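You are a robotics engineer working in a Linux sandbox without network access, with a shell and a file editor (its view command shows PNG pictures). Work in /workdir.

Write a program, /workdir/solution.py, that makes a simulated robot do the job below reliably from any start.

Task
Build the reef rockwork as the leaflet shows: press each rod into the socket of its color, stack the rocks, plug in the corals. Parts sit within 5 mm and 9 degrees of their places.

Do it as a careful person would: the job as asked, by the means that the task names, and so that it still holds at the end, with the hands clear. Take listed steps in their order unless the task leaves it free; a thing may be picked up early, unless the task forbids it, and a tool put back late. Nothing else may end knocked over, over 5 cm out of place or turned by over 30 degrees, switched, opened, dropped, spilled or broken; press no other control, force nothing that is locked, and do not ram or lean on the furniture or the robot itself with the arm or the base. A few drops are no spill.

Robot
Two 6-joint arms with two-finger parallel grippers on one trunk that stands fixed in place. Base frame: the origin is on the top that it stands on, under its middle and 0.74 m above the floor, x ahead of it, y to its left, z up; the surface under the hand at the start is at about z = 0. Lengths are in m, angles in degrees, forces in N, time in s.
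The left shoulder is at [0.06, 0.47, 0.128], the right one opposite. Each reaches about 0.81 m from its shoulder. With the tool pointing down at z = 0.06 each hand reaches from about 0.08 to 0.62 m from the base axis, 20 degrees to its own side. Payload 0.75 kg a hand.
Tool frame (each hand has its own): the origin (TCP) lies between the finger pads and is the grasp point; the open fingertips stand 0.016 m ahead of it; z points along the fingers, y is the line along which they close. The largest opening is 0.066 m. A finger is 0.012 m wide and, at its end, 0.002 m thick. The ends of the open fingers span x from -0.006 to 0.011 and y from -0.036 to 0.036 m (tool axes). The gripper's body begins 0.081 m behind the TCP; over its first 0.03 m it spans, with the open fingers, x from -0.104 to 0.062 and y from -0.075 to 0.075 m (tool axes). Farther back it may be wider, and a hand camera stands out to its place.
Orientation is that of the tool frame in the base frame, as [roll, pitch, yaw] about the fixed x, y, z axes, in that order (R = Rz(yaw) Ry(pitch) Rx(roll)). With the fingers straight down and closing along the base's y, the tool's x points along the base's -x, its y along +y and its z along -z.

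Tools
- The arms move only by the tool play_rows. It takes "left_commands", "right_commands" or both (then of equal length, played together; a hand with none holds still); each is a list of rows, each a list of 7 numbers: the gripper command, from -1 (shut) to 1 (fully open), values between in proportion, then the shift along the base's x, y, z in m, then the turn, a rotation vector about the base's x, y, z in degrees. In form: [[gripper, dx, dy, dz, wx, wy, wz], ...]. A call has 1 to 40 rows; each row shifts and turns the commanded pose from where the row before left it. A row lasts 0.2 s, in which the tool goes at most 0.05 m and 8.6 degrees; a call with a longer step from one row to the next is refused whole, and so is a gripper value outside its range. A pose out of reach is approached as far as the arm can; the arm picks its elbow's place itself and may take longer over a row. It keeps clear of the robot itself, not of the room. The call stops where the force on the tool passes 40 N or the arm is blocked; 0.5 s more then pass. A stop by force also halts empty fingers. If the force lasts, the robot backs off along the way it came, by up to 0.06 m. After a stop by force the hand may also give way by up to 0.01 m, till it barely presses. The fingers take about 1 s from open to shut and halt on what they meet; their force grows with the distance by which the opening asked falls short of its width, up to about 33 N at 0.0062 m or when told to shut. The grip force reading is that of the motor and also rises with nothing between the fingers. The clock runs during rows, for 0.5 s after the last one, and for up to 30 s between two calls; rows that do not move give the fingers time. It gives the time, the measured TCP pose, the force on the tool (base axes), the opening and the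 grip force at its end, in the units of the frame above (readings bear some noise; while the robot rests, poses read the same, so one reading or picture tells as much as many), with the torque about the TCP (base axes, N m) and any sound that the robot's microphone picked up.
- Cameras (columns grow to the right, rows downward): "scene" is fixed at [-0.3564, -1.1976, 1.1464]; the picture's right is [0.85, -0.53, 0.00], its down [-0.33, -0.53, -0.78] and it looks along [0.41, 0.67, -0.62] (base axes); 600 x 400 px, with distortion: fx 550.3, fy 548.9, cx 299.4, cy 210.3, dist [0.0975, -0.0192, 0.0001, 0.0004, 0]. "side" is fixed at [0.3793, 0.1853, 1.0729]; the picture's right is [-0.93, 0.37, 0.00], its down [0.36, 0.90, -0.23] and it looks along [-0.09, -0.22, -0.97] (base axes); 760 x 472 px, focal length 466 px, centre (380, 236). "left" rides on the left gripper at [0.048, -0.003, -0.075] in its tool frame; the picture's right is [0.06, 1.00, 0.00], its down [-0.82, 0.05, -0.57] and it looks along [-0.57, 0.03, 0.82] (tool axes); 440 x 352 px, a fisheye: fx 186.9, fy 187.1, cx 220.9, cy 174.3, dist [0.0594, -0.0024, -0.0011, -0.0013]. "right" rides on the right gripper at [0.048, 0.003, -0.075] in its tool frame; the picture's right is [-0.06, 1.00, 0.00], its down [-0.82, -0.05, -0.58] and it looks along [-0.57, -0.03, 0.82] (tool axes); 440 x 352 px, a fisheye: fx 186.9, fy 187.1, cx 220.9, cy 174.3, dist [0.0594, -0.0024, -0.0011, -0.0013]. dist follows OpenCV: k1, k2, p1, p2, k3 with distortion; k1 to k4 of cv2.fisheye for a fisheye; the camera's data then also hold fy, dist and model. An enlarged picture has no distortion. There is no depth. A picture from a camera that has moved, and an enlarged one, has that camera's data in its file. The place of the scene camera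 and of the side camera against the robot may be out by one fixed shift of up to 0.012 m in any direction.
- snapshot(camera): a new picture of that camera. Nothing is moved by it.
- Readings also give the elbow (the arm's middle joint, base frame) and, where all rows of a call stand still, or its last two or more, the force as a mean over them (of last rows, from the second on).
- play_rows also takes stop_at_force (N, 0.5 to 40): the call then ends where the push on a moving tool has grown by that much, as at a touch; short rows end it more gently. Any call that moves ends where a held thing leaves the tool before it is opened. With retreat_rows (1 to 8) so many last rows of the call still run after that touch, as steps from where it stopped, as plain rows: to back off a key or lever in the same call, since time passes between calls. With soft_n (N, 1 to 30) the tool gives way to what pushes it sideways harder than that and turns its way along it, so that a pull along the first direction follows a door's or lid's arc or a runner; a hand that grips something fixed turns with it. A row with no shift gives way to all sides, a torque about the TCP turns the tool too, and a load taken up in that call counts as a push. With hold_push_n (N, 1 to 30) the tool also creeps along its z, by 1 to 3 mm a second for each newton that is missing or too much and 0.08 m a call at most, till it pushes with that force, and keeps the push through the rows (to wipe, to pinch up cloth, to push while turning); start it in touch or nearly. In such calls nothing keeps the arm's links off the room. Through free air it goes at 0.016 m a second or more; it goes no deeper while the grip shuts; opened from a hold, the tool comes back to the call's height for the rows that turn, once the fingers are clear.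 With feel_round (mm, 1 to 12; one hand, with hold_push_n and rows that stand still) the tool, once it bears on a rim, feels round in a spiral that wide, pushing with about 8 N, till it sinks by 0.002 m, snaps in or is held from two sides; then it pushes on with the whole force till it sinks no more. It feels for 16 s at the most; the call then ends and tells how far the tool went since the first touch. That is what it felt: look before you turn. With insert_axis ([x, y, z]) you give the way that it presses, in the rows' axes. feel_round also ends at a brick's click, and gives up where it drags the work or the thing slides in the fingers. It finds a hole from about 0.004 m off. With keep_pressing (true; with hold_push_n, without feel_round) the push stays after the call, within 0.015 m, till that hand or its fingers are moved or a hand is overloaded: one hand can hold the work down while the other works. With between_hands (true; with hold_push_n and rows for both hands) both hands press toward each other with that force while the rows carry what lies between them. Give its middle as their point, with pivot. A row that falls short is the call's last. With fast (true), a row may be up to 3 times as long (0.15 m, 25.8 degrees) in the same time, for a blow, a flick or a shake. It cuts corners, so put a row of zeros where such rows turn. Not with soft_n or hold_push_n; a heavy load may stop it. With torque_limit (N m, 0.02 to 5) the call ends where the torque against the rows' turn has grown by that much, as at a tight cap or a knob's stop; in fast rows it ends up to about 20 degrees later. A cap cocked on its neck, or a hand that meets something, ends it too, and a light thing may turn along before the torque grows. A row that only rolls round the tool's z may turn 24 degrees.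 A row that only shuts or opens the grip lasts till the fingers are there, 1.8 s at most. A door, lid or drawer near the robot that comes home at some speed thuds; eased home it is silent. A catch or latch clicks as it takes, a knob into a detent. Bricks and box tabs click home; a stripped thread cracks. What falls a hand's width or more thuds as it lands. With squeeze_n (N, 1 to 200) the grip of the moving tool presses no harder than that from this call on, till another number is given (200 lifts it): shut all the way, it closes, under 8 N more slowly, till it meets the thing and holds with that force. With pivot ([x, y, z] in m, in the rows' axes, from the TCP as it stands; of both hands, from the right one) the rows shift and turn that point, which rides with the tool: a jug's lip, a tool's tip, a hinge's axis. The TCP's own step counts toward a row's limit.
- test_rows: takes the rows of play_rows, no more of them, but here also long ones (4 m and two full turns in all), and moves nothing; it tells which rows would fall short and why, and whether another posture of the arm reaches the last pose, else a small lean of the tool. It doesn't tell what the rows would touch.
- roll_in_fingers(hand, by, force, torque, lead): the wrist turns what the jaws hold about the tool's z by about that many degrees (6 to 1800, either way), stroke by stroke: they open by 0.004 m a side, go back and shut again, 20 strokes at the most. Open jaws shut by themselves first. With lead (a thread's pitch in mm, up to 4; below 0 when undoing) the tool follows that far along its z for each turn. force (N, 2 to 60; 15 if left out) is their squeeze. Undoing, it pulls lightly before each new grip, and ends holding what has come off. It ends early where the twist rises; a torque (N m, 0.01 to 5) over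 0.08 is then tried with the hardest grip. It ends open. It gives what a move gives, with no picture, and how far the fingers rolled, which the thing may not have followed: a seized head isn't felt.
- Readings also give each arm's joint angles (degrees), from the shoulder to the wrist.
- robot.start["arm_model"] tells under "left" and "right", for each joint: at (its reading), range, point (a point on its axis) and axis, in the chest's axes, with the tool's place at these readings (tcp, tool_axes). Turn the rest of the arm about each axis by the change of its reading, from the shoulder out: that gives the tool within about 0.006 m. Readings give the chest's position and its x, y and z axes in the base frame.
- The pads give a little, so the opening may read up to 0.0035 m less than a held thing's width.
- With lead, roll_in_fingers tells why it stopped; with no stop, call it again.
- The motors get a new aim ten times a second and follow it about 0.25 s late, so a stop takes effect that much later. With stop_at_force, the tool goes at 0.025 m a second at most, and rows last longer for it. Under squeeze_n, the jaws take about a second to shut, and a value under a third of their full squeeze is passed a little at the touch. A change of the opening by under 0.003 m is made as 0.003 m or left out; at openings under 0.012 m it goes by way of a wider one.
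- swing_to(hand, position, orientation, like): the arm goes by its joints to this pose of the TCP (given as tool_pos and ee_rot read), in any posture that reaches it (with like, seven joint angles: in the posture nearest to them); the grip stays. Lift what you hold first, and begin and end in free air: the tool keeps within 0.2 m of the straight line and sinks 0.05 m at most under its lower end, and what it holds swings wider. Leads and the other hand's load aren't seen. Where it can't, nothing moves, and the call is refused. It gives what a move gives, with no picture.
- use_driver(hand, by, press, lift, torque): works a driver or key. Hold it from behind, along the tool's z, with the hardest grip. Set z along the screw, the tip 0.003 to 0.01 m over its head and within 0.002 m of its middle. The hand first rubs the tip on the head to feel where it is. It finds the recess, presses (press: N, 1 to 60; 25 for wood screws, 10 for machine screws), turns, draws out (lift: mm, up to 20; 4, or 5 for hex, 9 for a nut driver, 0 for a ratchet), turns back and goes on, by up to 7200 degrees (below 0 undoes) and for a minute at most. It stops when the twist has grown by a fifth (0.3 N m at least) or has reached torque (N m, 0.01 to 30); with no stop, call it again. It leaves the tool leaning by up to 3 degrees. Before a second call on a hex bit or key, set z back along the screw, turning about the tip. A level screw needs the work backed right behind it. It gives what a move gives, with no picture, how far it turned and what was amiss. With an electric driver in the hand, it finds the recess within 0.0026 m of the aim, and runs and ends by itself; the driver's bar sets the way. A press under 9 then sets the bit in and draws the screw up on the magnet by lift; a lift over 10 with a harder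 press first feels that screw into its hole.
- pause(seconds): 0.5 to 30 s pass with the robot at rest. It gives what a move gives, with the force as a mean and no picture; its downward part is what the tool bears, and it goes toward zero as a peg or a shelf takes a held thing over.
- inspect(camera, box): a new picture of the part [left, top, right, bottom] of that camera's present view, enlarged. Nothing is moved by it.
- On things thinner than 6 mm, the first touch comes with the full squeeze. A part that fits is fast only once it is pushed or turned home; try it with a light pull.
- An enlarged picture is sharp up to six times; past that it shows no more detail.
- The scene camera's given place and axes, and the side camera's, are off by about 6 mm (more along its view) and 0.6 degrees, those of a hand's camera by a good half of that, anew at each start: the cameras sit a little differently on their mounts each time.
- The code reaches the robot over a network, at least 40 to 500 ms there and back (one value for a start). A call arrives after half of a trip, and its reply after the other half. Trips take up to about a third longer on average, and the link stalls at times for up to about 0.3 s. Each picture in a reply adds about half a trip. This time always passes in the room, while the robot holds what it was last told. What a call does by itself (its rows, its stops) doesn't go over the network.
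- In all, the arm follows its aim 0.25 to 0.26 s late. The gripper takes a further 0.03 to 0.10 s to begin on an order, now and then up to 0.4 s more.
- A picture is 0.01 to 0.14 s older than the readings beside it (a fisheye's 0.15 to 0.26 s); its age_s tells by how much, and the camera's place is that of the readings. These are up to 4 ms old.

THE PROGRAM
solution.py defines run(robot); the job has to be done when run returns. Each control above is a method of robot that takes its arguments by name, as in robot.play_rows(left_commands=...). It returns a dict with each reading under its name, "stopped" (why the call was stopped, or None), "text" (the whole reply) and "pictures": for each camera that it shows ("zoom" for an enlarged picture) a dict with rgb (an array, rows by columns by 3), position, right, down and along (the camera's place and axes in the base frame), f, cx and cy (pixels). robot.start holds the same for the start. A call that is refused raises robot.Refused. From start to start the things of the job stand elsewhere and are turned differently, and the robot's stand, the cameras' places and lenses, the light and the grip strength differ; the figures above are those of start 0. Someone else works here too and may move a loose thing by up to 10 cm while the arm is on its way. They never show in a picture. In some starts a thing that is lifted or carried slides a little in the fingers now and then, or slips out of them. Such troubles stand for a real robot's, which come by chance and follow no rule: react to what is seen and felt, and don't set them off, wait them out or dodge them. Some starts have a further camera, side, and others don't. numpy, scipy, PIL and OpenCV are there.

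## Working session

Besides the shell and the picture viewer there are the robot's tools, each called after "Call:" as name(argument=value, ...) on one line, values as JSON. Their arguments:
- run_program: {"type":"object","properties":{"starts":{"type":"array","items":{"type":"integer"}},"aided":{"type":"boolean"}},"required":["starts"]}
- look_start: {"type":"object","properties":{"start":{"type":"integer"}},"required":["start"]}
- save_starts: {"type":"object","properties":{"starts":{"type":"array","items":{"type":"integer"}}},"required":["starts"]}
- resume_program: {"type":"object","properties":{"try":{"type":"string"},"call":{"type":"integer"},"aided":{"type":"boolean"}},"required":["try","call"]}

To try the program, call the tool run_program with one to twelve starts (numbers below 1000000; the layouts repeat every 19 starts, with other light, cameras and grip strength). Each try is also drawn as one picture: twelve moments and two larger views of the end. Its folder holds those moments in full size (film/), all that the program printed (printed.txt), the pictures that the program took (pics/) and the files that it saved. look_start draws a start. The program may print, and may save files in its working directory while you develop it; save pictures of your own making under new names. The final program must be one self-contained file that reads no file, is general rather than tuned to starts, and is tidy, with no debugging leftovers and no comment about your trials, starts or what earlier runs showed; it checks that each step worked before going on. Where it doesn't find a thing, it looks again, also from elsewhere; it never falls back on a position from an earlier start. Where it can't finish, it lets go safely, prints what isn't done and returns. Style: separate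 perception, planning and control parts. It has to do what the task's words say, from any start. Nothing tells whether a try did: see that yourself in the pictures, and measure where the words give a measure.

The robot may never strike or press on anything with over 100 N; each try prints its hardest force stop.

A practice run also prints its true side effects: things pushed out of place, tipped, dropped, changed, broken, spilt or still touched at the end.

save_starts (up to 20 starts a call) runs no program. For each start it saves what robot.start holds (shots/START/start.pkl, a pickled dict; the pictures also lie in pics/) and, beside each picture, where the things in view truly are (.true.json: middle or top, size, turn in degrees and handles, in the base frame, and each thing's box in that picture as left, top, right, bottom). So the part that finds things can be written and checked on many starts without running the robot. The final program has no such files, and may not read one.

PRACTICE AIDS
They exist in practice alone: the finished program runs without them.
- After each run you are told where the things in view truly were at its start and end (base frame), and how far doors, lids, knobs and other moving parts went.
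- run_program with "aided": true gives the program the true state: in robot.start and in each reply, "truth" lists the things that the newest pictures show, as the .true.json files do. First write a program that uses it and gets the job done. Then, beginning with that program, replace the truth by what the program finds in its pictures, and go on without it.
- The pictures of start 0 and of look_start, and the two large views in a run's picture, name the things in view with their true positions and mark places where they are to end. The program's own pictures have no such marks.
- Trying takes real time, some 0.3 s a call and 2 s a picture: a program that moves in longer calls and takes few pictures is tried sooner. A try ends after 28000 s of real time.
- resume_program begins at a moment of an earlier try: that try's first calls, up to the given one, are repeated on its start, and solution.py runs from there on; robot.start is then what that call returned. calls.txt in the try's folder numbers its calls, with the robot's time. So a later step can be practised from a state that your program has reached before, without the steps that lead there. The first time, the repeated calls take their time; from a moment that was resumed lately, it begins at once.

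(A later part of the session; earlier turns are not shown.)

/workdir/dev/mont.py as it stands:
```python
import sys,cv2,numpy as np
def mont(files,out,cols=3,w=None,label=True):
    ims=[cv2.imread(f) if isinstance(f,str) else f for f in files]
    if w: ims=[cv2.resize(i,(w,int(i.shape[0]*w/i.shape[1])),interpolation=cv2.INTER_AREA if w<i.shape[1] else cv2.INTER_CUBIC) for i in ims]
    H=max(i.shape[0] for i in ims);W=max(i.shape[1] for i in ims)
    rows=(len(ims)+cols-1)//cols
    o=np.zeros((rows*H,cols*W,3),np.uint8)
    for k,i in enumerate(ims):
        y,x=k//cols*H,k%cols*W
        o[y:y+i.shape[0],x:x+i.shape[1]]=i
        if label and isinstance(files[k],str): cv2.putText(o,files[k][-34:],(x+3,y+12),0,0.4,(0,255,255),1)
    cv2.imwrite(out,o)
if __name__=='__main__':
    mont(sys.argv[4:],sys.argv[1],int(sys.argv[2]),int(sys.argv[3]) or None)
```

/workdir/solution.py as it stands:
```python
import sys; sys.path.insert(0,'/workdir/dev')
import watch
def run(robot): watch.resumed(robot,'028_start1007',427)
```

```bash
cd /workdir && cat dev/src/50_space.py dev/src/47_track.py dev/src/45_search.py; cat dev/watch.py; cat /tmp/tp.py; cat dev/tplan.py
```

```text
# =============================================================================
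# Planning: free space and paths
# =============================================================================

LOOSE_TOP = 0.07  # longer ways stay over this height, in case a loose part has been moved into them


def arm_blocks(model, q):
    """An arm as an obstacle to the other one."""
    elbow, wrist, tool = model.links(q)
    return [capsule(model.shoulder, elbow, 0.055), capsule(elbow, wrist, 0.055),
            Block(tool @ pose((-0.03, 0.0, -0.1)), (0.095, 0.076, 0.116), 0.01)]


def trunk_blocks(models):
    """The mast and the arms' pedestals."""
    blocks = [capsule((0, 0, -0.05), (0, 0, 0.03), 0.056), capsule((0, 0, 0.06), (-0.18, 0, 0.6), 0.036)]
    for model in models:
        foot = model.shoulder * (1, 1, 0)
        blocks += [capsule(foot, foot + 0.05 * UP, 0.066), capsule(foot, model.shoulder, 0.052),
                   Block(pose(foot), (0.088, 0.088, 0.004), 0.012)]
    return blocks


class Space:
    """Tells how far one arm, with what it carries, stays from the obstacles."""

    def __init__(self, model, blocks, gap=FULL_GAP, load=None, touched=()):
        self.model, self.blocks, self.touched = model, list(blocks), list(touched)
        self.hand = np.vstack([finger_spheres(gap), PALM_SPHERES - (0, 0, 0, 0.006)])
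        self.near = np.vstack([finger_spheres(gap)] + ([] if load is None else [load]))

    def clearance(self, q):
        """Clearance for joint vectors (n, 6).

        Fingers and load may come close to things; the hand's body and the arm need more room,
        also from the blocks in `touched`, which the fingers and the load are meant to meet.
        """
        elbow, wrist, tool = self.model.links(np.atleast_2d(q))
        near_points, near_radii = apply(tool, self.near[:, :3]), self.near[:, 3]
        steps = np.linspace(0.0, 1.0, 8)[:, None]
        forearm = elbow[:, None] * steps + wrist[:, None] * (1 - steps)
        far_points = np.concatenate([apply(tool, PALM_SPHERES[:, :3]), forearm], axis=1)
        far_radii = np.r_[PALM_SPHERES[:, 3], np.full(8, 0.04)] + 0.005
        gaps = [(far_points[..., 2] - far_radii).min(axis=1),
                (near_points[..., 2] - near_radii).min(axis=1) + 0.004]
        for block in self.blocks:
            gaps.append((block.distance(near_points) - near_radii).min(axis=1))
        for block in self.blocks + self.touched:
            gaps.append((block.distance(far_points) - far_radii).min(axis=1))
        return np.min(gaps, axis=0)

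    def own_clearance(self, q):
        """Clearance from the zones round the arm's pedestal and upper arm in which the robot may refuse to go."""
        elbow, _, tool = self.model.given.links(np.atleast_2d(q) - self.model.offsets)
        shoulder, points = self.model.shoulder, apply(tool, self.hand[:, :3])
        pedestal = np.maximum(norm(points[..., :2] - shoulder[:2]) - 0.127, points[..., 2] - 0.088)
        along, offset = (elbow - shoulder)[:, None], points - shoulder
        share = np.clip((offset * along).sum(axis=-1) / self.model.upper ** 2, 0.0, 1.0)
        distances = np.minimum(pedestal, norm(offset - share[..., None] * along) - 0.063)
        return (distances - self.hand[:, 3]).min(axis=1)

    def lowest(self, q):
        """The height of the lowest point of the fingers and their load."""
        return (apply(self.model.forward(q), self.near[:, :3])[..., 2] - self.near[:, 3]).min(axis=-1)

    def admits(self, tools, room=0.004):
        """Joints for tool poses (n, 4, 4), and their clearance (-1 where out of reach or too tight)."""
        q = self.model.solve(tools)
        clear = np.full(len(q), -1.0)
        reached = self.model.slack(q) > 0
        if reached.any():
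            clear[reached] = np.minimum(self.clearance(q[reached]), self.own_clearance(q[reached]) + room - 0.005)
        return q, np.where(clear >= room, clear, -1.0)

    def raised(self, q, height):
        """The posture with the tool higher by so much, drawn in where the arm needs that."""
        tool = shifted(self.model.forward(q), height * UP)
        inward = -np.array([np.cos(q[0]), np.sin(q[0]), 0.0])
        pulls = np.array([0.0, 0.01, 0.02, 0.04, 0.06, 0.09, -0.03, -0.06, 0.13, 0.18])
        options = self.model.solve(pose(tool[:3, 3] + np.outer(pulls, inward), tool[:3, :3]))
        usable = (self.model.slack(options) > min(0.0, self.model.slack(q))) & (np.abs(options - q).max(axis=1) < 1.5)
        return options[np.argmax(usable)] if usable.any() else q

    def path(self, start, goal, room=0.02):
        """Joint waypoints from start to goal that keep clear, or None."""
        end_points = self.model.forward(np.array([start, goal]))[:, :3, 3]
        least = end_points[:, 2].min()
        if norm(np.diff(end_points[:, :2], axis=0)) > 0.06:
            least = max(least, LOOSE_TOP + (end_points[:, 2] - self.lowest(np.array([start, goal]))).max())
        neutral = self.model.solve(pose(self.model.shoulder + (0.3, 0.0, 0.15), hand_rotation(0.0)))

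        def climb(q, height):
            lift = height - self.model.forward(q)[2, 3]
            return [self.raised(q, part * lift) for part in (0.0, 1 / 3, 2 / 3, 1.0)] if lift > 0 else [q]

        def routes():
            for height in np.arange(least, 0.36, 0.03):
                yield climb(start, height) + climb(goal, height)[::-1]
            for height, share in itertools.product((0.2, 0.3), (0.5, 0.0, 1.0)):
                first, last = climb(start, height), climb(goal, height)[::-1]
                drawn_in = [np.r_[q[0], neutral[1:5], start[5] * (1 - share) + goal[5] * share]
                            for q in (start, goal)]
                yield first + drawn_in + last

        def keeps(samples, measure, wanted):
            # Near a tight end the path only has to be about as clear as that end.
            away = norm(self.model.forward(samples)[:, None, :3, 3] - end_points)
            near_ends = measure([start, goal]) - 0.002 + 0.15 * np.maximum(away - 0.04, 0.0)
            return np.all(measure(samples) >= np.minimum(wanted, near_ends.min(axis=1)))

        for wanted in (room, room / 3):
            for route in routes():
                samples = self.sampled(route)
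                if keeps(samples, self.clearance, wanted) and keeps(samples, self.own_clearance, wanted - room):
                    return route
        return None

    def sampled(self, route):
        pieces = [route[0][None]]
        for a, b in zip(route, route[1:]):
            count = int(np.abs(b - a) @ (0.6, 0.6, 0.5, 0.2, 0.2, 0.1) / 0.02) + 1
            pieces.append(np.linspace(a, b, count + 1)[1:])
        return np.vstack(pieces)
# =============================================================================
# Perception: keeping the scene up to date
# =============================================================================

MOVED_BY = 0.13  # how far a loose thing may have been moved


def convincing(fit, least=0.45):
    return fit is not None and fit.count > 20 and fit.agreement > least


def outline_points(thing):
    """The corners of the box round a thing."""
    return apply(thing.frame, box_corners(thing.size * (-0.45, -0.45, 0.05), thing.size * (0.45, 0.45, 1.0)))


def track(thing, views, scene, least_seen=0.0):
    """Fits a known thing anew, or finds where it has been moved; tells whether the views show it."""
    fit = fit_thing(thing, views, scene, scene.resting(thing))
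    if fit.seen < least_seen:
        return False
    fit = right_way_round(thing, views, scene, fit)
    if fit.agreement < 0.65:
        moved = locate(thing, views, scene, area_round(thing, thing.frame, MOVED_BY))
        fit = moved if convincing(moved) and moved.agreement > fit.agreement + 0.1 else fit
    if convincing(fit):
        scene.move(thing, fit.frame)
    return convincing(fit)


def track_neighbours(part, views, scene):
    plate = scene.plate.frame
    for thing in scene.known([scene.leaflet, part]):
        if not thing.placed and min(block.distance(part.middle) for block in thing.blocks()) < 0.12:
            track(thing, views, scene, least_seen=0.55)
    if norm(difference(plate, scene.plate.frame)[:2]) < 0.006:  # it was measured better before
        scene.move(scene.plate, plate)


def fit_close(part, view, scene, guess):
    """Refines the pose of a part that is about to be grasped."""
    lean = 0.03 if tilt_of(guess) > rad(10) else 0.012
    return fit_pose(part.contours, [view], guess, (0.004, 0.004, 0.002, lean, lean, 0.05), (0.006, 0.003, 0.002, 0.0015),
                    pivot=apply(guess, UP * part.height / 2), blocks=scene.hiding(part))


def fit_held(part, view, held):
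    """Fits a part that was taken at `held` in the tool frame; also tells whether it has slid from there."""
    def attempt(step, spreads, reaches):
        return fit_pose(part.contours, [view], view.tool @ nudged(held, step, PAD), spreads, reaches,
                        axes=view.tool[:3, :3], pivot=apply(view.tool, PAD))

    firm = attempt(np.zeros(6), (0.0012, 0.0015, 0.0012, 0.02, 0.02, 0.02), (0.004, 0.002, 0.0015))
    pitches = (0.0,) if firm.agreement > 0.7 else (0.0, -0.25, 0.25, -0.5, 0.5)
    slides = (0.0, -0.016, -0.008, 0.008) if isinstance(part, Rod) and firm.agreement < 0.9 else (0.0,)
    steps = [np.r_[0, 0, 0, 0, pitch, 0] for pitch in pitches] + [np.r_[slide * held[:3, 2], 0, 0, 0] for slide in slides[1:]]
    loose = min((attempt(step, (0.006, 0.002, 0.006, 0.04, 0.2, 0.04), (0.01, 0.005, 0.002, 0.0015)) for step in steps),
                key=lambda fit: fit.misfit)
    slid = loose.misfit < 0.8 * firm.misfit - 0.00003
    return (loose if slid else firm), slid


def fit_plate(point, views, scene):
    """Refines the pose of the plate, with what it carries, from views of the place round a point."""
    plate = scene.plate
    fit = fit_pose(plate.contours, views, plate.frame, (0.004, 0.004, 0.0, 0.0, 0.0, 0.012), pivot=point, blocks=scene.hiding(plate))
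    if convincing(fit):
        scene.move(plate, fit.frame)
    return fit


def fit_built(part, views, scene, guess, play=0.003):
    """Fits a part that is in or on its supports, or nearly."""
    spreads = (play, play, play, 8 * play, 8 * play, 30 * play)
    hiding = scene.blocks([part, *(support for support in part.supports if isinstance(support, Rod))])
    return fit_pose(part.contours, views, guess, spreads, (2 * play, 0.003, 0.002, 0.0015), blocks=hiding)


def fit_placed(part, views, scene, guess):
    """The fit of a part that has been put in its place, or None if the views do not show it there."""
    if not isinstance(part, Coral):
        fit = fit_built(part, views, scene, guess)
        return fit if convincing(fit) else None
    # A coral's disc shows poorly on pale rock, so it is only sought along the axis of its hole.
    fit = max((fit_pose(part.contours, views, shifted(scene.goal(part), height * UP), (0.001, 0.001, 0.002, 0.02, 0.02, 0.0),
                        (0.002, 0.0015), blocks=scene.hiding(part)) for height in (0.0, 0.004, 0.008)),
              key=lambda each: each.agreement)
    return fit if convincing(fit, 0.35) else None


def plate_has_moved(view, scene):
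    """Whether a view shows that the plate's rings, and the parts on it, are not where they were."""
    fit = fit_pose(lambda frame, eye: scene.plate.contours(frame, eye)[1:], [view], scene.plate.frame,
                   np.full(6, 0.0005), (0.0015,), blocks=scene.hiding(scene.plate))
    return fit.count > 30 and fit.agreement < 0.3


def has_risen(part, view, scene, rise):
    """Whether a view shows a part that was in its place lifted by so much."""
    low, high = (fit_built(part, [view], scene, shifted(part.frame, height * UP), 0.0005) for height in (0.0, rise))
    return high.agreement > low.agreement + 0.2


def fit_supports(part, views, scene):
    """Refines the poses of what a part goes into or onto; tells whether the views show it."""
    fit_plate(scene.entries(part).mean(axis=0), views, scene)
    if isinstance(part, Rod):
        return convincing(fit_pose(ring_contours(part.colour), views, pose(scene.entries(part)[0]), np.full(6, 0.0005), (0.0015,)))
    fits = [fit_built(support, views, scene, support.frame, 0.0015) for support in part.supports]
    if isinstance(part, Coral) and convincing(fits[0]):
        part.supports[0].frame = fits[0].frame
    return all(convincing(fit) and norm(difference(fit.frame, support.frame)[:2]) < 0.003
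               for fit, support in zip(fits, part.supports))
# =============================================================================
# Perception: searching the table for a thing
# =============================================================================

TABLE_AREA = ((-0.12, -0.72), (0.82, 0.72))


def area_round(thing, frame, margin):
    middle, half = apply(frame, UP * thing.height / 2)[:2], thing.size.max() / 2 + margin
    return middle - half, middle + half


def section(cloud, height):
    """Points that span the level cut through a convex body."""
    low, high = cloud[cloud[:, 2] <= height, None], cloud[None, cloud[:, 2] > height]
    return (low + (high - low) * (height - low[..., 2:]) / (high - low)[..., 2:]).reshape(-1, 3)[:, :2]


def contrast_kernel(points, cell):
    """Takes the mean within the points' hull less the mean of a band round it."""
    half = int((np.abs(points).max() + 0.014) / cell) + 1
    inner = np.zeros((2 * half + 1, 2 * half + 1), np.uint8)
    cv2.fillConvexPoly(inner, cv2.convexHull(((points[:, ::-1] / cell + half) * 16).astype(np.int32)), 1, shift=4)
    away = cv2.distanceTransform(1 - inner, cv2.DIST_L2, 5) * cell
    band = (away > 0.003) & (away < 0.013)
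    return (inner / inner.sum() - band / band.sum()).astype(np.float32)


class Search:
    """Lays several views onto level planes over an area, and finds where they agree on a thing."""

    def __init__(self, thing, views, scene, area=TABLE_AREA):
        self.thing, self.views, self.layers, self.likes = thing, views, {}, {}
        self.cell = 0.004 if np.ptp(area, axis=0).max() > 0.3 else 0.002
        axes = [np.arange(low, high, self.cell) for low, high in zip(*area)]
        self.grid = np.stack(np.meshgrid(*axes, [0.0], indexing="ij"), axis=-1)[:, :, 0]
        if isinstance(thing, Part):
            self.grid[..., 2] = scene.ground(self.grid)
        self.unexplained = [self._unexplained(view, scene.known([thing])) for view in views]

    def _unexplained(self, view, others):
        """Mask of the pixels that show neither the robot nor a known thing that might be mistaken."""
        clouds = [block.corners() for block in view.screens]
        clouds += [apply(other.frame, other.cloud) for other in others if isinstance(other, Leaflet)]
        clouds += [apply(other.frame, cloud) for other in others for cloud, colour in other.patches()
                   if np.abs(np.subtract(TONES[colour], TONES[self.thing.colour])[:2]).max() < 0.2]
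        return view.clear * (1 - cv2.dilate(view.silhouette(clouds), None, iterations=2))
< truncated lines 285-323 >
...ed(postures[index], self.grid[near][np.argmax(local[index])])
                if local[index].max() > least and len(here) < turns and all(
                        norm(difference(frame, other)[3:]) > rad(25) for _, other in here):
                    here.append((local[index].max(), frame))
            found += here
            scores[:, near] = -1.0
        return found


def fit_thing(thing, views, scene, guess):
    """Fits a thing that rests near the guessed pose, in the few views that show it best."""
    points = apply(guess, thing.cloud)
    middle = points.mean(axis=0)
    worth = [(view.shows(view.project(points[None])).mean() + 0.01) * unit(view.eye - middle)[2] / view.grain(middle) for view in views]
    views = [views[index] for index in np.argsort(worth)[::-1][:4]]
    lean = 0.15 if tilt_of(guess) > rad(10) else 0.04 if isinstance(thing, Rod) else 0.012
    spreads = (0.01, 0.01, 0.0, 0.0, 0.0, 0.1) if thing is scene.plate else (0.01, 0.01, 0.003, lean, lean, 0.3)
    spreads = (0.01, 0.01, 0.001, 0.0, 0.0, 0.3) if isinstance(thing, Holder) else spreads
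    return fit_pose(thing.contours, views, guess, spreads, pivot=middle, blocks=scene.hiding(thing))


def right_way_round(thing, views, scene, fit):
    """The best of a fit and the fits of the thing turned round or over."""
    if fit.agreement > 0.9 or fit.agreement < 0.25:
        return fit
    fits = [fit] + [fit_thing(thing, views, scene, frame) for frame in thing.lookalikes(fit.frame)]
    return max(fits, key=lambda each: each.agreement + 0.04 * (each is fit) + 0.04 * each.frame[2, 2])


def best_fit(thing, views, scene, area, postures, places, turns):
    best, result = 0.0, None
    for score, frame in Search(thing, views, scene, area).proposals(postures, places, turns):
        fit = fit_thing(thing, views, scene, frame)
        merit = fit.agreement * (score + 0.5) * np.clip(fit.seen / 0.15 - 1, 0.0, 1.0)
        if merit > best:
            best, result = merit, fit
    return result and right_way_round(thing, views, scene, result)


def locate(thing, views, scene, area=TABLE_AREA):
    """The best fit of the thing within an area, or None if nothing there looks like it."""
    fit = best_fit(thing, views, scene, area, thing.postures(), 3, 2)
    if fit is not None and fit.agreement < 0.75 and thing.rare_postures():
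        rare = best_fit(thing, views, scene, area_round(thing, fit.frame, 0.04), thing.rare_postures(), 1, 16)
        if rare is not None and rare.agreement > fit.agreement + 0.1:
            return rare
    return fit
"""Dev wrapper: runs sol.run with logging (truth only for the log)."""
import sys,pickle,traceback,copy,os; sys.path.insert(0,'/workdir/dev')
import sol
from sol import *
np.set_printoptions(suppress=True,linewidth=200,precision=1)
LOG={'views':[],'fits':[],'states':[],'calls':[]}
R=[None]; T0=time.time(); OUT=[None]
NAME={'plate':'rock base plate'}
class Spy:
    def __init__(s,r): s.r=r; s.start=r.start; s.Refused=r.Refused; s.truth={t['name']:t for t in r.start.get('truth',[]) or []}; s.n=0; s.t=0; s.fresh=set()
    def __getattr__(s,k):
        f=getattr(s.r,k)
        def g(**kw):
            o=f(**kw); s.n+=1; s.t=o.get('time_s',s.t)
            if k=='play_rows':
                LOG['calls'].append((s.n,kw,{x:y for x,y in o.items() if x not in ('pictures','truth')}))
                extra=[l for l in o['text'].split('\n') if l.strip() and ("out of reach" in l or not l.startswith(("left","right","chest","time_s","stops so far")))]
                if extra or o['stopped']: say('!!',o['stopped'],str(extra)[:260])
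            for t in o.get('truth',[]) or []:
                old=s.truth.get(t['name'])
                if old and t['name'] not in s.fresh and norm(np.subtract(old['centre'],t['centre']))>.012 and not any(a.load is not None and a.load.name==t['name'] for a in (B[0].crew.arms.values() if B[0] else ())):
                    say('** moved',t['name'],old['centre'],old['yaw'],old['tilt'],'->',t['centre'],t['yaw'],t['tilt'])
                s.truth[t['name']]=t
            return o
        return g
B=[None]
def say(*a):
    if OUT[0] is None: OUT[0]=open('trace.txt','w')
    print('%4d %4.0f'%(R[0].n if R[0] else 0,R[0].t if R[0] else 0),*a,file=OUT[0],flush=True)
def err(thing,frame):
    t=R[0].truth.get(NAME.get(thing.name,thing.name)) if R[0] else None
    if t is None: return ''
    e=(apply(frame,UP*thing.height/2)-t['centre'])*1e3
    return 'err %s tilt %.0f/%.0f'%(e,np.degrees(tilt_of(frame)),t['tilt'])+('' if isinstance(thing,RoundPart) else ' yaw %.0f'%np.degrees(wrap(heading_of(frame[:3,0])-rad(t['yaw']))))
def fs(fit): return 'None' if fit is None else 'a%.2f s%.2f n%d'%(fit.agreement,fit.seen,getattr(fit,'count',0))
def ids(views): return [getattr(v,'id',-1) for v in views]
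def wrap_fn(owner,name,after):
    f=getattr(owner,name)
    def g(*a,**k):
        t=time.process_time(); r=f(*a,**k); after(r,time.process_time()-t,*a,**k); return r
    setattr(owner,name,g)
def frames(sc): return [(None if t.frame is None else t.frame.copy(),t.placed) for t in sc.things]
def rec(kind,thing,views,fit,guess=None):
    LOG['fits'].append(dict(kind=kind,name=thing.name,views=ids(views),fit=fit,guess=guess,scene=frames(B[0].scene),truth=dict(R[0].truth),n=R[0].n))
def on_view(v,dt,crew,arm,*a,**k):
    v.id=len(LOG['views']); c=copy.copy(v); c.rgb=cv2.imencode('.jpg',v.rgb,[1,97,cv2.IMWRITE_JPEG_SAMPLING_FACTOR,cv2.IMWRITE_JPEG_SAMPLING_FACTOR_444])[1]; c.n=R[0].n; c.truth=dict(R[0].truth); LOG['views'].append(c)
DEPTH=[0]
def install_hooks():
    wrap_fn(Crew,'look',on_view); wrap_fn(Crew,'look_at_load',on_view)
    def f(r,dt,thing,views,scene,area=None,*a,**k):
        rec('locate',thing,views,r); say('locate',thing.name,fs(r),err(thing,r.frame) if r else '','%.0fs'%dt, ids(views) if len(views)<4 else '')
    wrap_fn(sol,'locate',f)
    ft=sol.fit_thing
    def fit_thing(thing,views,scene,guess,*a,**k):
        r=ft(thing,views,scene,guess,*a,**k)
        if sys._getframe(1).f_code.co_name=='track': rec('track',thing,views,r,guess); say(' track',thing.name,fs(r),'d',difference(guess,r.frame)[:3]*1e3,err(thing,r.frame),ids(views))
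        return r
    sol.fit_thing=fit_thing
    def f(r,dt,part,views,scene,guess,*a): rec('built',part,views,r,guess); say(' built',part.name,fs(r),'d',difference(guess,r.frame)[:3]*1e3,err(part,r.frame),ids(views))
    wrap_fn(sol,'fit_built',f)
    def f(r,dt,part,views,scene,guess):
        if isinstance(part,Coral): rec('built',part,views,r,guess); say(' plugged',part.name,fs(r),*(('d',difference(guess,r.frame)[:3]*1e3,err(part,r.frame)) if r else ()),ids(views))
    wrap_fn(sol,'fit_placed',f)
    def f(r,dt,view,scene): r and say(' PLATE MOVED',view.id)
    wrap_fn(sol,'plate_has_moved',f)
    def f(r,dt,arm,q,o): say(' accepts',r)
    wrap_fn(Arm,'accepts',f)
    def f(r,dt,part,view,scene,guess): rec('close',part,[view],r,guess); say(' close',fs(r),'d',difference(guess,r.frame)[:3]*1e3,err(part,r.frame),view.id)
    wrap_fn(sol,'fit_close',f)
    def f(r,dt,part,view,held):
        r,slid=r
        if slid: say(' SLID')
        rec('held',part,[view],r,held); h=inverse(view.tool)@r.frame; d=difference(held,h)
        say(' held',fs(r),'gap %.1f'%(view.gap*1e3),'d',d[:3]*1e3,np.degrees(d[3:]),err(part,r.frame),view.id)
    wrap_fn(sol,'fit_held',f)
    def f(r,dt,point,views,scene): rec('plate',scene.plate,views,r); say(' plate',fs(r),err(scene.plate,r.frame),ids(views))
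    wrap_fn(sol,'fit_plate',f)
    def f(r,dt,part,views,scene): r or say(' supports FAIL')
    wrap_fn(sol,'fit_supports',f)
    def f(r,dt,*a): say('calibrate',np.percentile(r[1],[50,85,100]).round(2).tolist(),len(r[1]),err(B[0].scene.plate,r[0]),*[np.round(m.errors/ERROR_SPREADS,1) for m in a[0]])
    wrap_fn(sol,'calibrate',f)
    def f(c,dt,pl,part,*a):
        say(' carry',None if c is None else '%s pitch %.0f roll %.0f %s'%(c.side,-np.degrees(np.arctan2(c.grasp[2,0],-c.grasp[2,2])),np.degrees(np.arcsin(c.grasp[2,1])),'' if c.final else 'STOP %s'%(c.target[:2,3]*1e3)),'%.0fs'%dt)
    wrap_fn(Planner,'carry',f)
    P=[]
    def f(r,dt,arm,target,point,force): P.append((force,apply(arm.tool,point),arm.reply[arm.side+'_ft_force'][2]))
    wrap_fn(Arm,'push',f)
    bd=Arm.bear_down
    def bear_down(arm,target,point,*a,**k):
        P.clear(); g=apply(target,point); e0=(apply(arm.tool,point)-g)*1e3
        try: r=bd(arm,target,point,*a,**k)
        finally: say(' down',e0,' '.join('%d:%.0f'%(f,m)+'(%.1f %.1f %.1f)'%tuple((p-g)*1e3) for f,p,m in P))
        return r
    Arm.bear_down=bear_down
    def f(r,dt,arm,target,point=np.zeros(3),**k): say(' settle',(apply(arm.tool,point)-apply(target,point))*1e3)
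    wrap_fn(Arm,'settle',f)
    def f(r,dt,self,arm,part):
        o=self.scene.offset(part); say(' check',r,'%.1f %.1f %.1f'%(o[0]*1e3,o[1]*1e3,np.degrees(o[2])),'TRUE',true_off(part))
    wrap_fn(Builder,'check',f)
    plan=Builder.advance
    def plan2(self,part):
        say('==',part.name,'real %.0f'%(time.time()-T0)); LOG['states'].append((R[0].n,part.name,snapshot(self))); return plan(self,part)
    Builder.advance=plan2
    init=Builder.__init__
    def init2(self,robot): init(self,robot); B[0]=self
    Builder.__init__=init2
    def pr(*a): say('PRINT',*a); print(R[0].n,*a)
    sol.print=pr
def snapshot(b):
    arms=list(b.crew.arms.values()); r=b.robot; b.robot=None; fl=b.failures; b.failures=None; b.crew.__dict__.pop('prepare',None)
    for a in arms: a.robot=None; a.reply={k:v for k,v in a.reply.items() if k not in ('pictures','truth')}
    s=pickle.dumps(b); b.robot=r; b.failures=fl
    for a in arms: a.robot=r
    return s
def true_off(part):
    T=R[0].truth
    if part.name not in T or 'rock base plate' not in T: return ''
    p,t=T['rock base plate'],T[part.name]; P=flat_pose(*p['centre'][:2],rad(p['yaw']))
    e=(apply(inverse(P@part.seat),np.array(t['centre']))-UP*part.height/2)*1e3
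    return '%s t%d'%(e,t['tilt'])+(' y%d'%np.degrees(wrap(rad(t['yaw']-p['yaw']))) if isinstance(part,Rock) else '')
def dump():
    for v in LOG['views']:
        for k in ('tones','clear'): v.__dict__.pop(k,None)
    pickle.dump(LOG,open('log.pkl','wb'))
def watched(robot,body=None):
    R[0]=Spy(robot); install_hooks()
    try: (body or sol.run)(R[0])
    except Exception: say(traceback.format_exc()); print(traceback.format_exc()[-900:])
    if B[0] and R[0].truth:
        for p in B[0].scene.parts: say('END',p.name,true_off(p))
    print('calls',R[0].n,'real %.0f cpu %.0f'%(time.time()-T0,time.process_time())); dump()
def resumed(robot,folder,n,then=None):
    L=pickle.load(open(f'/workdir/runs/{folder}/log.pkl','rb')); n0,name,s=[x for x in L['states'] if x[0]==n][0]
    def body(r):
        b=pickle.loads(s); b.robot=r; r.n=n0; B[0]=b
        for a in b.crew.arms.values(): a.robot=r
        names=[p.name for p in b.scene.parts]
        b.failures=(Trouble,r.Refused); b.undone=b.scene.parts[names.index(name):]; b.crew.prepare=lambda: None
        def init(self,robot): self.__dict__.update(b.__dict__); B[0]=self
        Builder.__init__=init
        if then: return then(b)
        sol.run(r)
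    watched(robot,body)
# ---- offline helpers
def load(folder):
    L=pickle.load(open(f'/workdir/runs/{folder}/log.pkl','rb'))
    for m in {id(v.model):v.model for v in L['views']}.values():
        if not hasattr(m,'given'):
            m.given=Kinematics.__new__(Kinematics); m.given.__dict__.update({k:getattr(m,k) for k in ('shoulder','upper','fore','hand','stops','low','high')}); m.errors=np.r_[m.errors,np.zeros(5)]
    class V:
        def __getitem__(s,i):
            if isinstance(i,(list,tuple)): return [s[k] for k in i]
            v=copy.copy(L['views'][i]); v.rgb=cv2.imdecode(v.rgb,1); return v
    L['V']=V(); return L
def scene_of(rec):
    sc=Scene()
    for t,(f,p) in zip(sc.things,rec['scene']): t.frame,t.placed=f,p
    return sc,[t for t in sc.things if t.name==rec['name']][0]
def overlay(view,contours,im=None,col=(255,0,0)):
    im=view.rgb.copy() if im is None else im
    for c in contours:
        if len(c.points):
            for p in view.project(c.points): cv2.circle(im,tuple(int(x) for x in np.clip((p-.5)*16,-3e4,3e4)),10 if view.lens.fisheye else 20,col,-1,cv2.LINE_AA,4)
    return im
import sys; sys.path.insert(0,'/workdir/dev')
from tplan import *
def ang(T):
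    R=T[:3,:3]; roll=np.degrees(np.arcsin(R[2,1])); pitch=np.degrees(np.arctan2(-R[2,0],-R[2,2])); return 'p%.0f r%.0f'%(pitch,roll)
for n in (0,5):
  for name in ('white rock','beige','purple','long','pink','grey'):
    for roll in (180,90):
        s,sc=layout(n); models=[ArmModel(s,k) for k in ('left','right')]
        P=Planner(sc,models,lambda *a:True)
        for p in sc.parts:
            if p.name.startswith(name): break
            p.frame=sc.goal(p); p.placed=True
        p.frame=shifted(p.turned(p.frame[:3,:3]@about(0,rad(roll)))[0],p.frame[:3,3])
        t=time.time(); c=P.carry(p)
        print(n,name,roll,'%.0fs'%(time.time()-t),*(('NONE',) if c is None else (c.side,np.round((apply(c.grasp,PAD)-UP*p.height/2)*1e3),ang(c.source@c.grasp),'->',ang(c.target@c.grasp),'tilt %.0f'%np.degrees(tilt_of(c.target)),np.round(c.target[:2,3],2))),flush=True)
from harness import *
import time,json,glob
def layout(n):
    s=pickle.load(open(f'/workdir/shots/{n}/start.pkl','rb')); T={}
    for f in glob.glob(f'/workdir/shots/{n}/pics/*.true.json'):
        j=json.load(open(f)); T.update({t['name']:t for t in (j if isinstance(j,list) else j['things'])})
    sc=Scene()
    for p in sc.parts:
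        t=T[p.name]; p.frame=truth_frame(t)
        if t['tilt']>5:
            R=about(2,rad({0:195,2:150}[n%19]))@about(1,rad(t['tilt'])); p.frame=pose(np.array(t['centre'])-R@UP*p.height/2,R)
    for h,k in zip(sc.holders+[sc.plate,sc.leaflet],('rod holder','frag holder','rock base plate','leaflet')):
        if k in T: h.frame=truth_frame(T[k])
    return s,sc
if __name__=='__main__':
  for n in map(int,sys.argv[1:]):
    s,sc=layout(n); P=Planner(sc,[ArmModel(s,k) for k in ('left','right')],lambda *a:True); out=[]; t0=time.time()
    for p in sc.parts:
        o=p.name[:3]
        for k in range(3):
            c=P.carry(p)
            if c is None: o+='!!NONE'; break
            pitch=np.degrees(np.arctan2(c.grasp[2,0],-c.grasp[2,2])); roll=np.degrees(np.arcsin(c.grasp[2,1]))
            cl=[P.space(c.side,p,[p]).clearance(P.models[c.side].solve(c.source@c.grasp))[0]]
            own=P.space(c.side,p).own_clearance(P.models[c.side].solve(c.source@c.grasp))[0]; pitch=-pitch
            o+=('{%.0f}'%(own*1e3) if own<.008 else '')+':%s%d%s'%(c.side[0].upper(),round(pitch),'r' if abs(roll)>1 else '')+('(%.0f)'%(cl[0]*1e3) if cl[0]<.005 else ''); p.frame=c.target
            if c.final: break
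            o+='[%.2f,%.2f]'%tuple(c.target[:2,3])
        p.frame=sc.goal(p); p.placed=True; out.append(o)
    print(n,round(time.time()-t0),' '.join(out),flush=True)
```

```bash
cd /workdir && cat dev/build.py && python3 dev/build.py && (cd dev && timeout 550 python3 tplan.py 2 3 14)
```

```text
import glob,sys
src='\n\n'.join(open(f).read() for f in sorted(glob.glob('/workdir/dev/src/*.py')))
open('/workdir/dev/sol.py','w').write(src)
if len(sys.argv)>1: open('/workdir/solution.py','w').write(src)
2 9 ora:L20 yel:L20 gre:L38 whi:R20 bei{-22}:R40r[0.33,-0.32]:R0 pur:R0 lon:L10 pin:L0 gre:R20 tea:R20 ora{6}:R-115[0.37,-0.44]:R68 gre:R30
3 8 ora:L20 yel:L20 gre:L10 whi:R20 bei:R0 pur{-22}:R0r[0.21,-0.07]:L10 lon:L0 pin:L20 gre:L10 tea:R20 ora:R10 gre:R20
14 8 ora:L20 yel:L20 gre:L38 whi:L20 bei:R0 pur{-16}:R0 lon:L0 pin:L0 gre:R10 tea{3}:R20 ora:R20 gre:R20
```

```bash
cd /workdir && python3 dev/build.py x
```

```text
(no output)
```

Call:
run_program(starts=[1008,1011])

```text
start 1008: the program ran to its end; ended at 1190 s after 652 calls; force stops 0; side effects: none; picture: runs/031_start1008/film.png
truly, at the start (base frame, m): rock base plate middle [0.321, 0.067, 0.009], turned -128.0 degrees; white rock middle [0.078, -0.131, 0.021], turned -41.0 degrees; beige rock middle [0.164, -0.341, 0.021], turned 66.0 degrees; purple rock middle [0.424, -0.259, 0.025], turned -59.0 degrees; pink rock middle [0.363, 0.326, 0.016], turned 30.0 degrees; grey rock middle [0.522, 0.392, 0.018], turned 96.0 degrees; long arch rock middle [0.279, 0.544, 0.015], turned -14.0 degrees; teal staghorn coral middle [0.259, -0.27, 0.028], turned 62.0 degrees; orange polyp coral middle [0.11, 0.047, 0.019], turned -55.0 degrees; green brain coral middle [0.25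, -0.415, 0.022], turned -19.0 degrees; orange rod middle [0.192, 0.35, 0.06], turned -115.0 degrees; yellow rod middle [0.168, 0.3, 0.044], turned -115.0 degrees; green rod middle [0.215, 0.399, 0.051], turned -115.0 degrees; frag holder middle [0.33, -0.24, 0.014], turned -90.0 degrees; leaflet middle [0.586, 0.105, 0.133], turned -87.0 degrees; rod holder middle [0.192, 0.35, 0.014], turned -115.0 degrees
truly, at the end (base frame, m): rock base plate middle [0.321, 0.067, 0.009], turned -128.0 degrees; white rock middle [0.378, 0.143, 0.039], turned -129.0 degrees; beige rock middle [0.312, 0.056, 0.039], turned -128.0 degrees; purple rock middle [0.258, -0.014, 0.043], turned -127.0 degrees; pink rock middle [0.379, 0.141, 0.106], turned -128.0 degrees; grey rock middle [0.258, -0.014, 0.086], turned -126.0 degrees; long arch rock middle [0.345, 0.1, 0.075], turned -128.0 degrees; teal staghorn coral middle [0.379, 0.142, 0.135], turned -30.0 degrees; orange polyp coral middle [0.312, 0.056, 0.094], turned -1.0 degrees; green brain coral middle [0.255, -0.018, 0.117], turned 148.0 degrees; orange rod middle [0.379, 0.142, 0.056], turned -127.0 degrees; yellow rod middle [0.312, 0.056, 0.04], turned -118.0 degrees; green rod middle [0.256, -0.015, 0.047], turned -171.0 degrees; rod holder middle [0.191, 0.35, 0.014], turned -115.0 degrees; frag holder middle [0.33, -0.24, 0.014], turned -90.0 degrees
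green brain coral: it has moved
green brain coral: it has moved
The rockwork is built.

start 1011: the program ran to its end; ended at 977 s after 596 calls; force stops 0; side effects: none; picture: runs/031_start1011/film.png
truly, at the start (base frame, m): rock base plate middle [0.248, -0.017, 0.009], turned -93.0 degrees; white rock middle [0.1, -0.294, 0.021], turned -3.0 degrees; beige rock middle [0.235, -0.346, 0.021], turned 14.0 degrees; purple rock middle [0.245, -0.462, 0.025], turned -95.0 degrees; pink rock middle [0.383, 0.012, 0.016], turned 136.0 degrees; grey rock middle [0.494, 0.24, 0.018], turned 8.0 degrees; long arch rock middle [0.298, 0.338, 0.015], turned 92.0 degrees; teal staghorn coral middle [0.336, -0.279, 0.028], turned 11.0 degrees; orange polyp coral middle [0.149, -0.17, 0.019], turned -2.0 degrees; green brain coral middle [0.452, -0.263, 0.022], turned -173.0 degrees; orange rod middle [0.074, 0.195, 0.06], turned -104.0 degrees; yellow rod middle [0.06, 0.142, 0.044], turned -104.0 degrees; green rod middle [0.087, 0.248, 0.051], turned -104.0 degrees; frag holder middle [0.342, -0.376, 0.014], turned -97.0 degrees; leaflet middle [0.608, -0.16, 0.133], turned -85.0 degrees; rod holder middle [0.074, 0.195, 0.014], turned -104.0 degrees
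truly, at the end (base frame, m): rock base plate middle [0.248, -0.018, 0.009], turned -93.0 degrees; white rock middle [0.252, 0.077, 0.039], turned -93.0 degrees; beige rock middle [0.246, -0.034, 0.039], turned -94.0 degrees; purple rock middle [0.242, -0.122, 0.043], turned -94.0 degrees; pink rock middle [0.253, 0.077, 0.106], turned -92.0 degrees; grey rock middle [0.244, -0.122, 0.086], turned -92.0 degrees; long arch rock middle [0.25, 0.021, 0.075], turned 87.0 degrees; teal staghorn coral middle [0.252, 0.077, 0.135], turned 169.0 degrees; orange polyp coral middle [0.247, -0.034, 0.094], turned 36.0 degrees; green brain coral middle [0.243, -0.123, 0.111], turned -151.0 degrees; orange rod middle [0.253, 0.077, 0.056], turned -78.0 degrees; yellow rod middle [0.247, -0.032, 0.04], turned -125.0 degrees; green rod middle [0.242, -0.122, 0.047], turned -98.0 degrees; frag holder middle [0.342, -0.376, 0.014], turned -97.0 degrees
The rockwork is built.
```

```bash
cd /workdir; ls runs/031_start1008 runs/031_start1008/film; ls runs/031_start1008/pics | tail -30; cat runs/031_start1008/printed.txt; tail -80 runs/031_start1008/calls.txt | cut -c1-150
```

```text
runs/031_start1008:
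calls.txt
film
film.png
pics
printed.txt
solution.py

runs/031_start1008/film:
00_0s.png
01_39s.png
02_73s.png
03_119s.png
04_210s.png
05_292s.png
06_404s.png
07_560s.png
08_780s.png
09_911s.png
10_1066s.png
11_1190s.png
622_zoom.json
622_zoom.png
624_zoom.json
624_zoom.png
626_zoom.json
626_zoom.png
628_right.json
628_right.png
629_zoom.json
629_zoom.png
652_zoom.json
652_zoom.png
654_zoom.json
654_zoom.png
657_zoom.json
657_zoom.png
678_zoom.json
678_zoom.png
680_zoom.json
680_zoom.png
683_zoom.json
683_zoom.png
700_zoom.json
700_zoom.png
702_zoom.json
702_zoom.png
704_zoom.json
704_zoom.png
707_zoom.json
707_zoom.png
green brain coral: it has moved
green brain coral: it has moved
The rockwork is built.
573 1048.6 s inspect
574 1051.5 s play_rows
575 1052.1 s snapshot
576 1053.0 s inspect
577 1054.3 s play_rows
578 1056.2 s play_rows
579 1058.1 s play_rows
580 1059.2 s play_rows
581 1060.4 s play_rows
582 1061.5 s play_rows
583 1062.6 s play_rows
584 1063.8 s play_rows
585 1065.1 s play_rows
586 1066.2 s play_rows
587 1067.4 s play_rows
588 1068.7 s play_rows
589 1069.8 s play_rows
590 1071.0 s play_rows
591 1072.3 s play_rows
592 1073.4 s play_rows
593 1074.5 s play_rows
594 1076.7 s play_rows
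595 1078.4 s play_rows
596 1080.3 s play_rows
597 1082.6 s play_rows
598 1083.2 s inspect
599 1086.4 s play_rows
600 1087.0 s inspect
601 1094.0 s play_rows
602 1099.6 s play_rows
603 1100.2 s inspect
604 1101.5 s play_rows
605 1103.4 s play_rows
606 1105.3 s play_rows
607 1107.2 s play_rows
608 1109.0 s play_rows
609 1110.1 s play_rows
610 1112.2 s play_rows
611 1113.3 s play_rows
612 1114.8 s play_rows
613 1116.2 s play_rows
614 1117.5 s play_rows
615 1118.9 s play_rows
616 1120.2 s play_rows
617 1121.5 s play_rows
618 1122.8 s play_rows
619 1125.4 s play_rows
620 1126.9 s play_rows
621 1128.8 s play_rows
622 1131.0 s play_rows
623 1131.5 s inspect
624 1134.6 s play_rows
625 1135.2 s inspect
626 1143.2 s play_rows
627 1148.4 s play_rows
628 1149.0 s inspect
629 1150.3 s play_rows
630 1152.2 s play_rows
631 1154.1 s play_rows
632 1155.8 s play_rows
633 1158.0 s play_rows
634 1159.3 s play_rows
635 1160.4 s play_rows
636 1161.7 s play_rows
637 1163.0 s play_rows
638 1164.1 s play_rows
639 1165.5 s play_rows
640 1166.6 s play_rows
641 1168.7 s play_rows
642 1170.4 s play_rows
643 1172.4 s play_rows
644 1174.3 s play_rows
645 1174.9 s inspect
646 1178.0 s play_rows
647 1178.6 s inspect
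648 1181.5 s play_rows
649 1182.1 s inspect
650 1184.1 s play_rows
651 1184.8 s inspect
652 1190.1 s play_rows
```

View /workdir/runs/031_start1008/film.png

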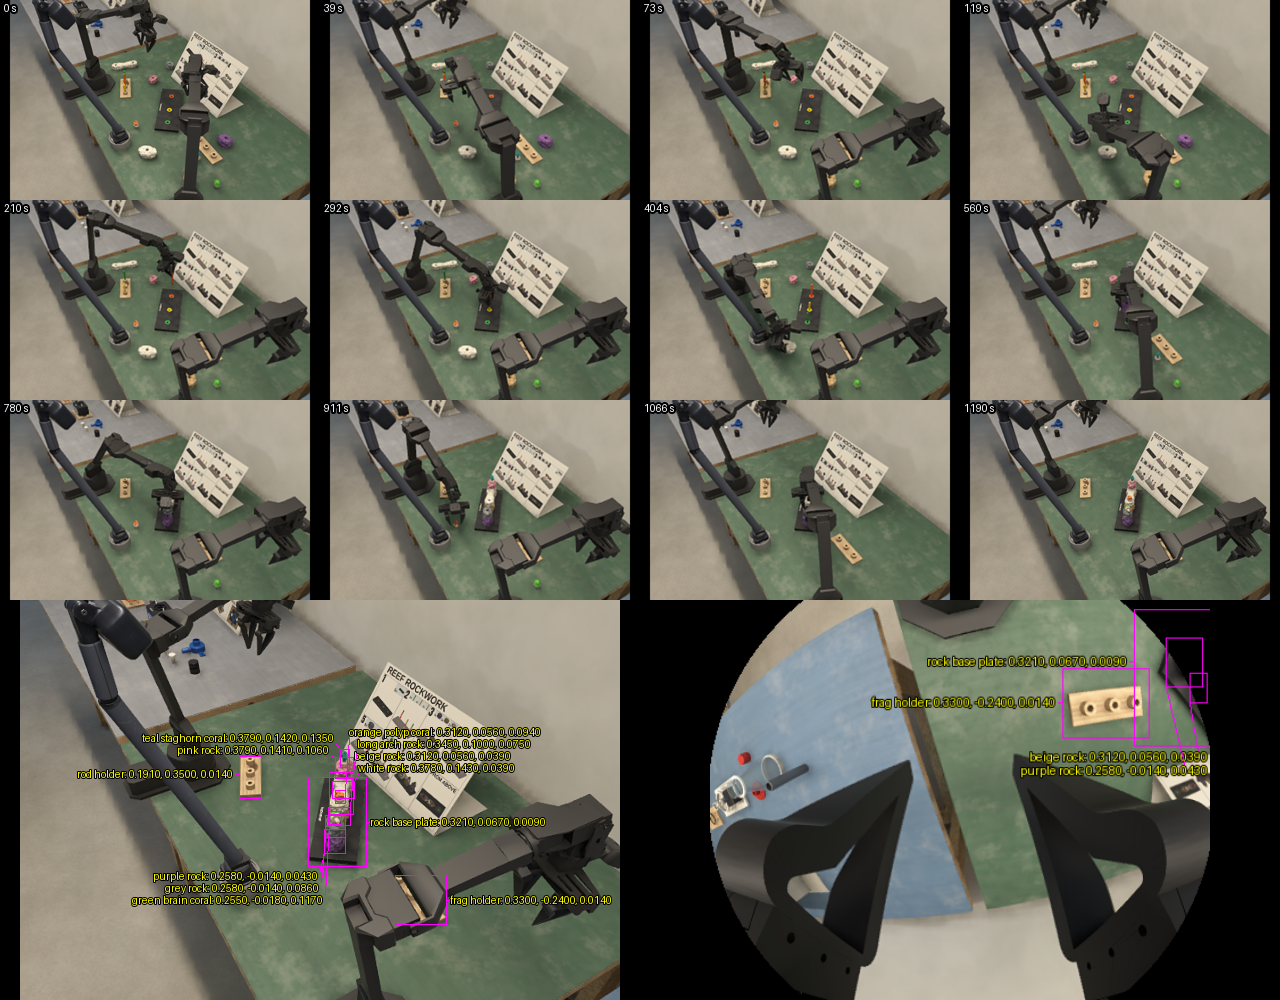

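```bash
cd /workdir/runs/031_start1008/pics && ls | tail -24 | grep png | tr '\n' ' ' && python3 ../../../dev/mont.py /tmp/a.png 4 380 624_zoom.png 626_zoom.png 629_zoom.png 652_zoom.png 654_zoom.png 657_zoom.png 678_zoom.png 680_zoom.png 683_zoom.png 700_zoom.png 702_zoom.png 704_zoom.png
```

```text
628_right.png 629_zoom.png 652_zoom.png 654_zoom.png 657_zoom.png 678_zoom.png 680_zoom.png 683_zoom.png 700_zoom.png 702_zoom.png 704_zoom.png 707_zoom.png 
```

View /tmp/a.png

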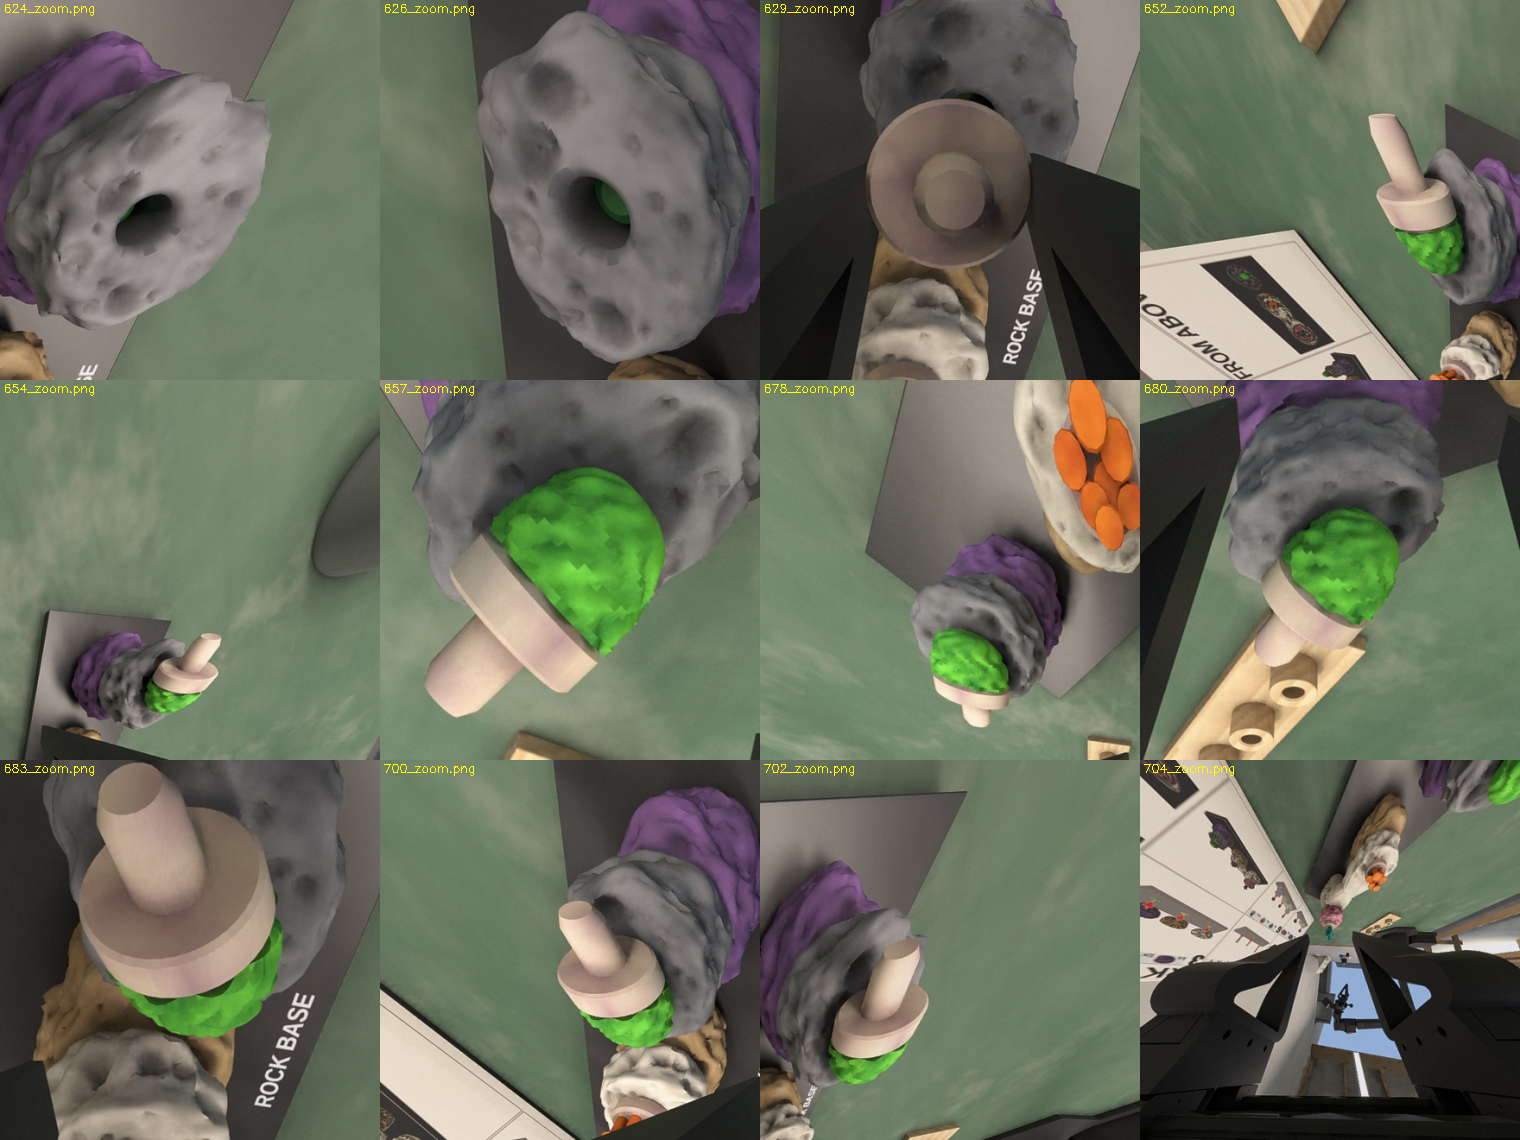

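```bash
cd /workdir/runs/031_start1008/pics && ls | grep png | tail -32 | head -19 | tr '\n' ' ' && python3 ../../../dev/mont.py /tmp/a.png 5 300 $(ls | grep png | tail -32 | head -19)
```

```text
541_zoom.png 549_zoom.png 551_zoom.png 553_zoom.png 555_left.png 556_zoom.png 580_zoom.png 582_zoom.png 586_right.png 588_right.png 591_zoom.png 598_right.png 600_right.png 603_zoom.png 610_right.png 612_right.png 615_zoom.png 622_zoom.png 624_zoom.png 
```

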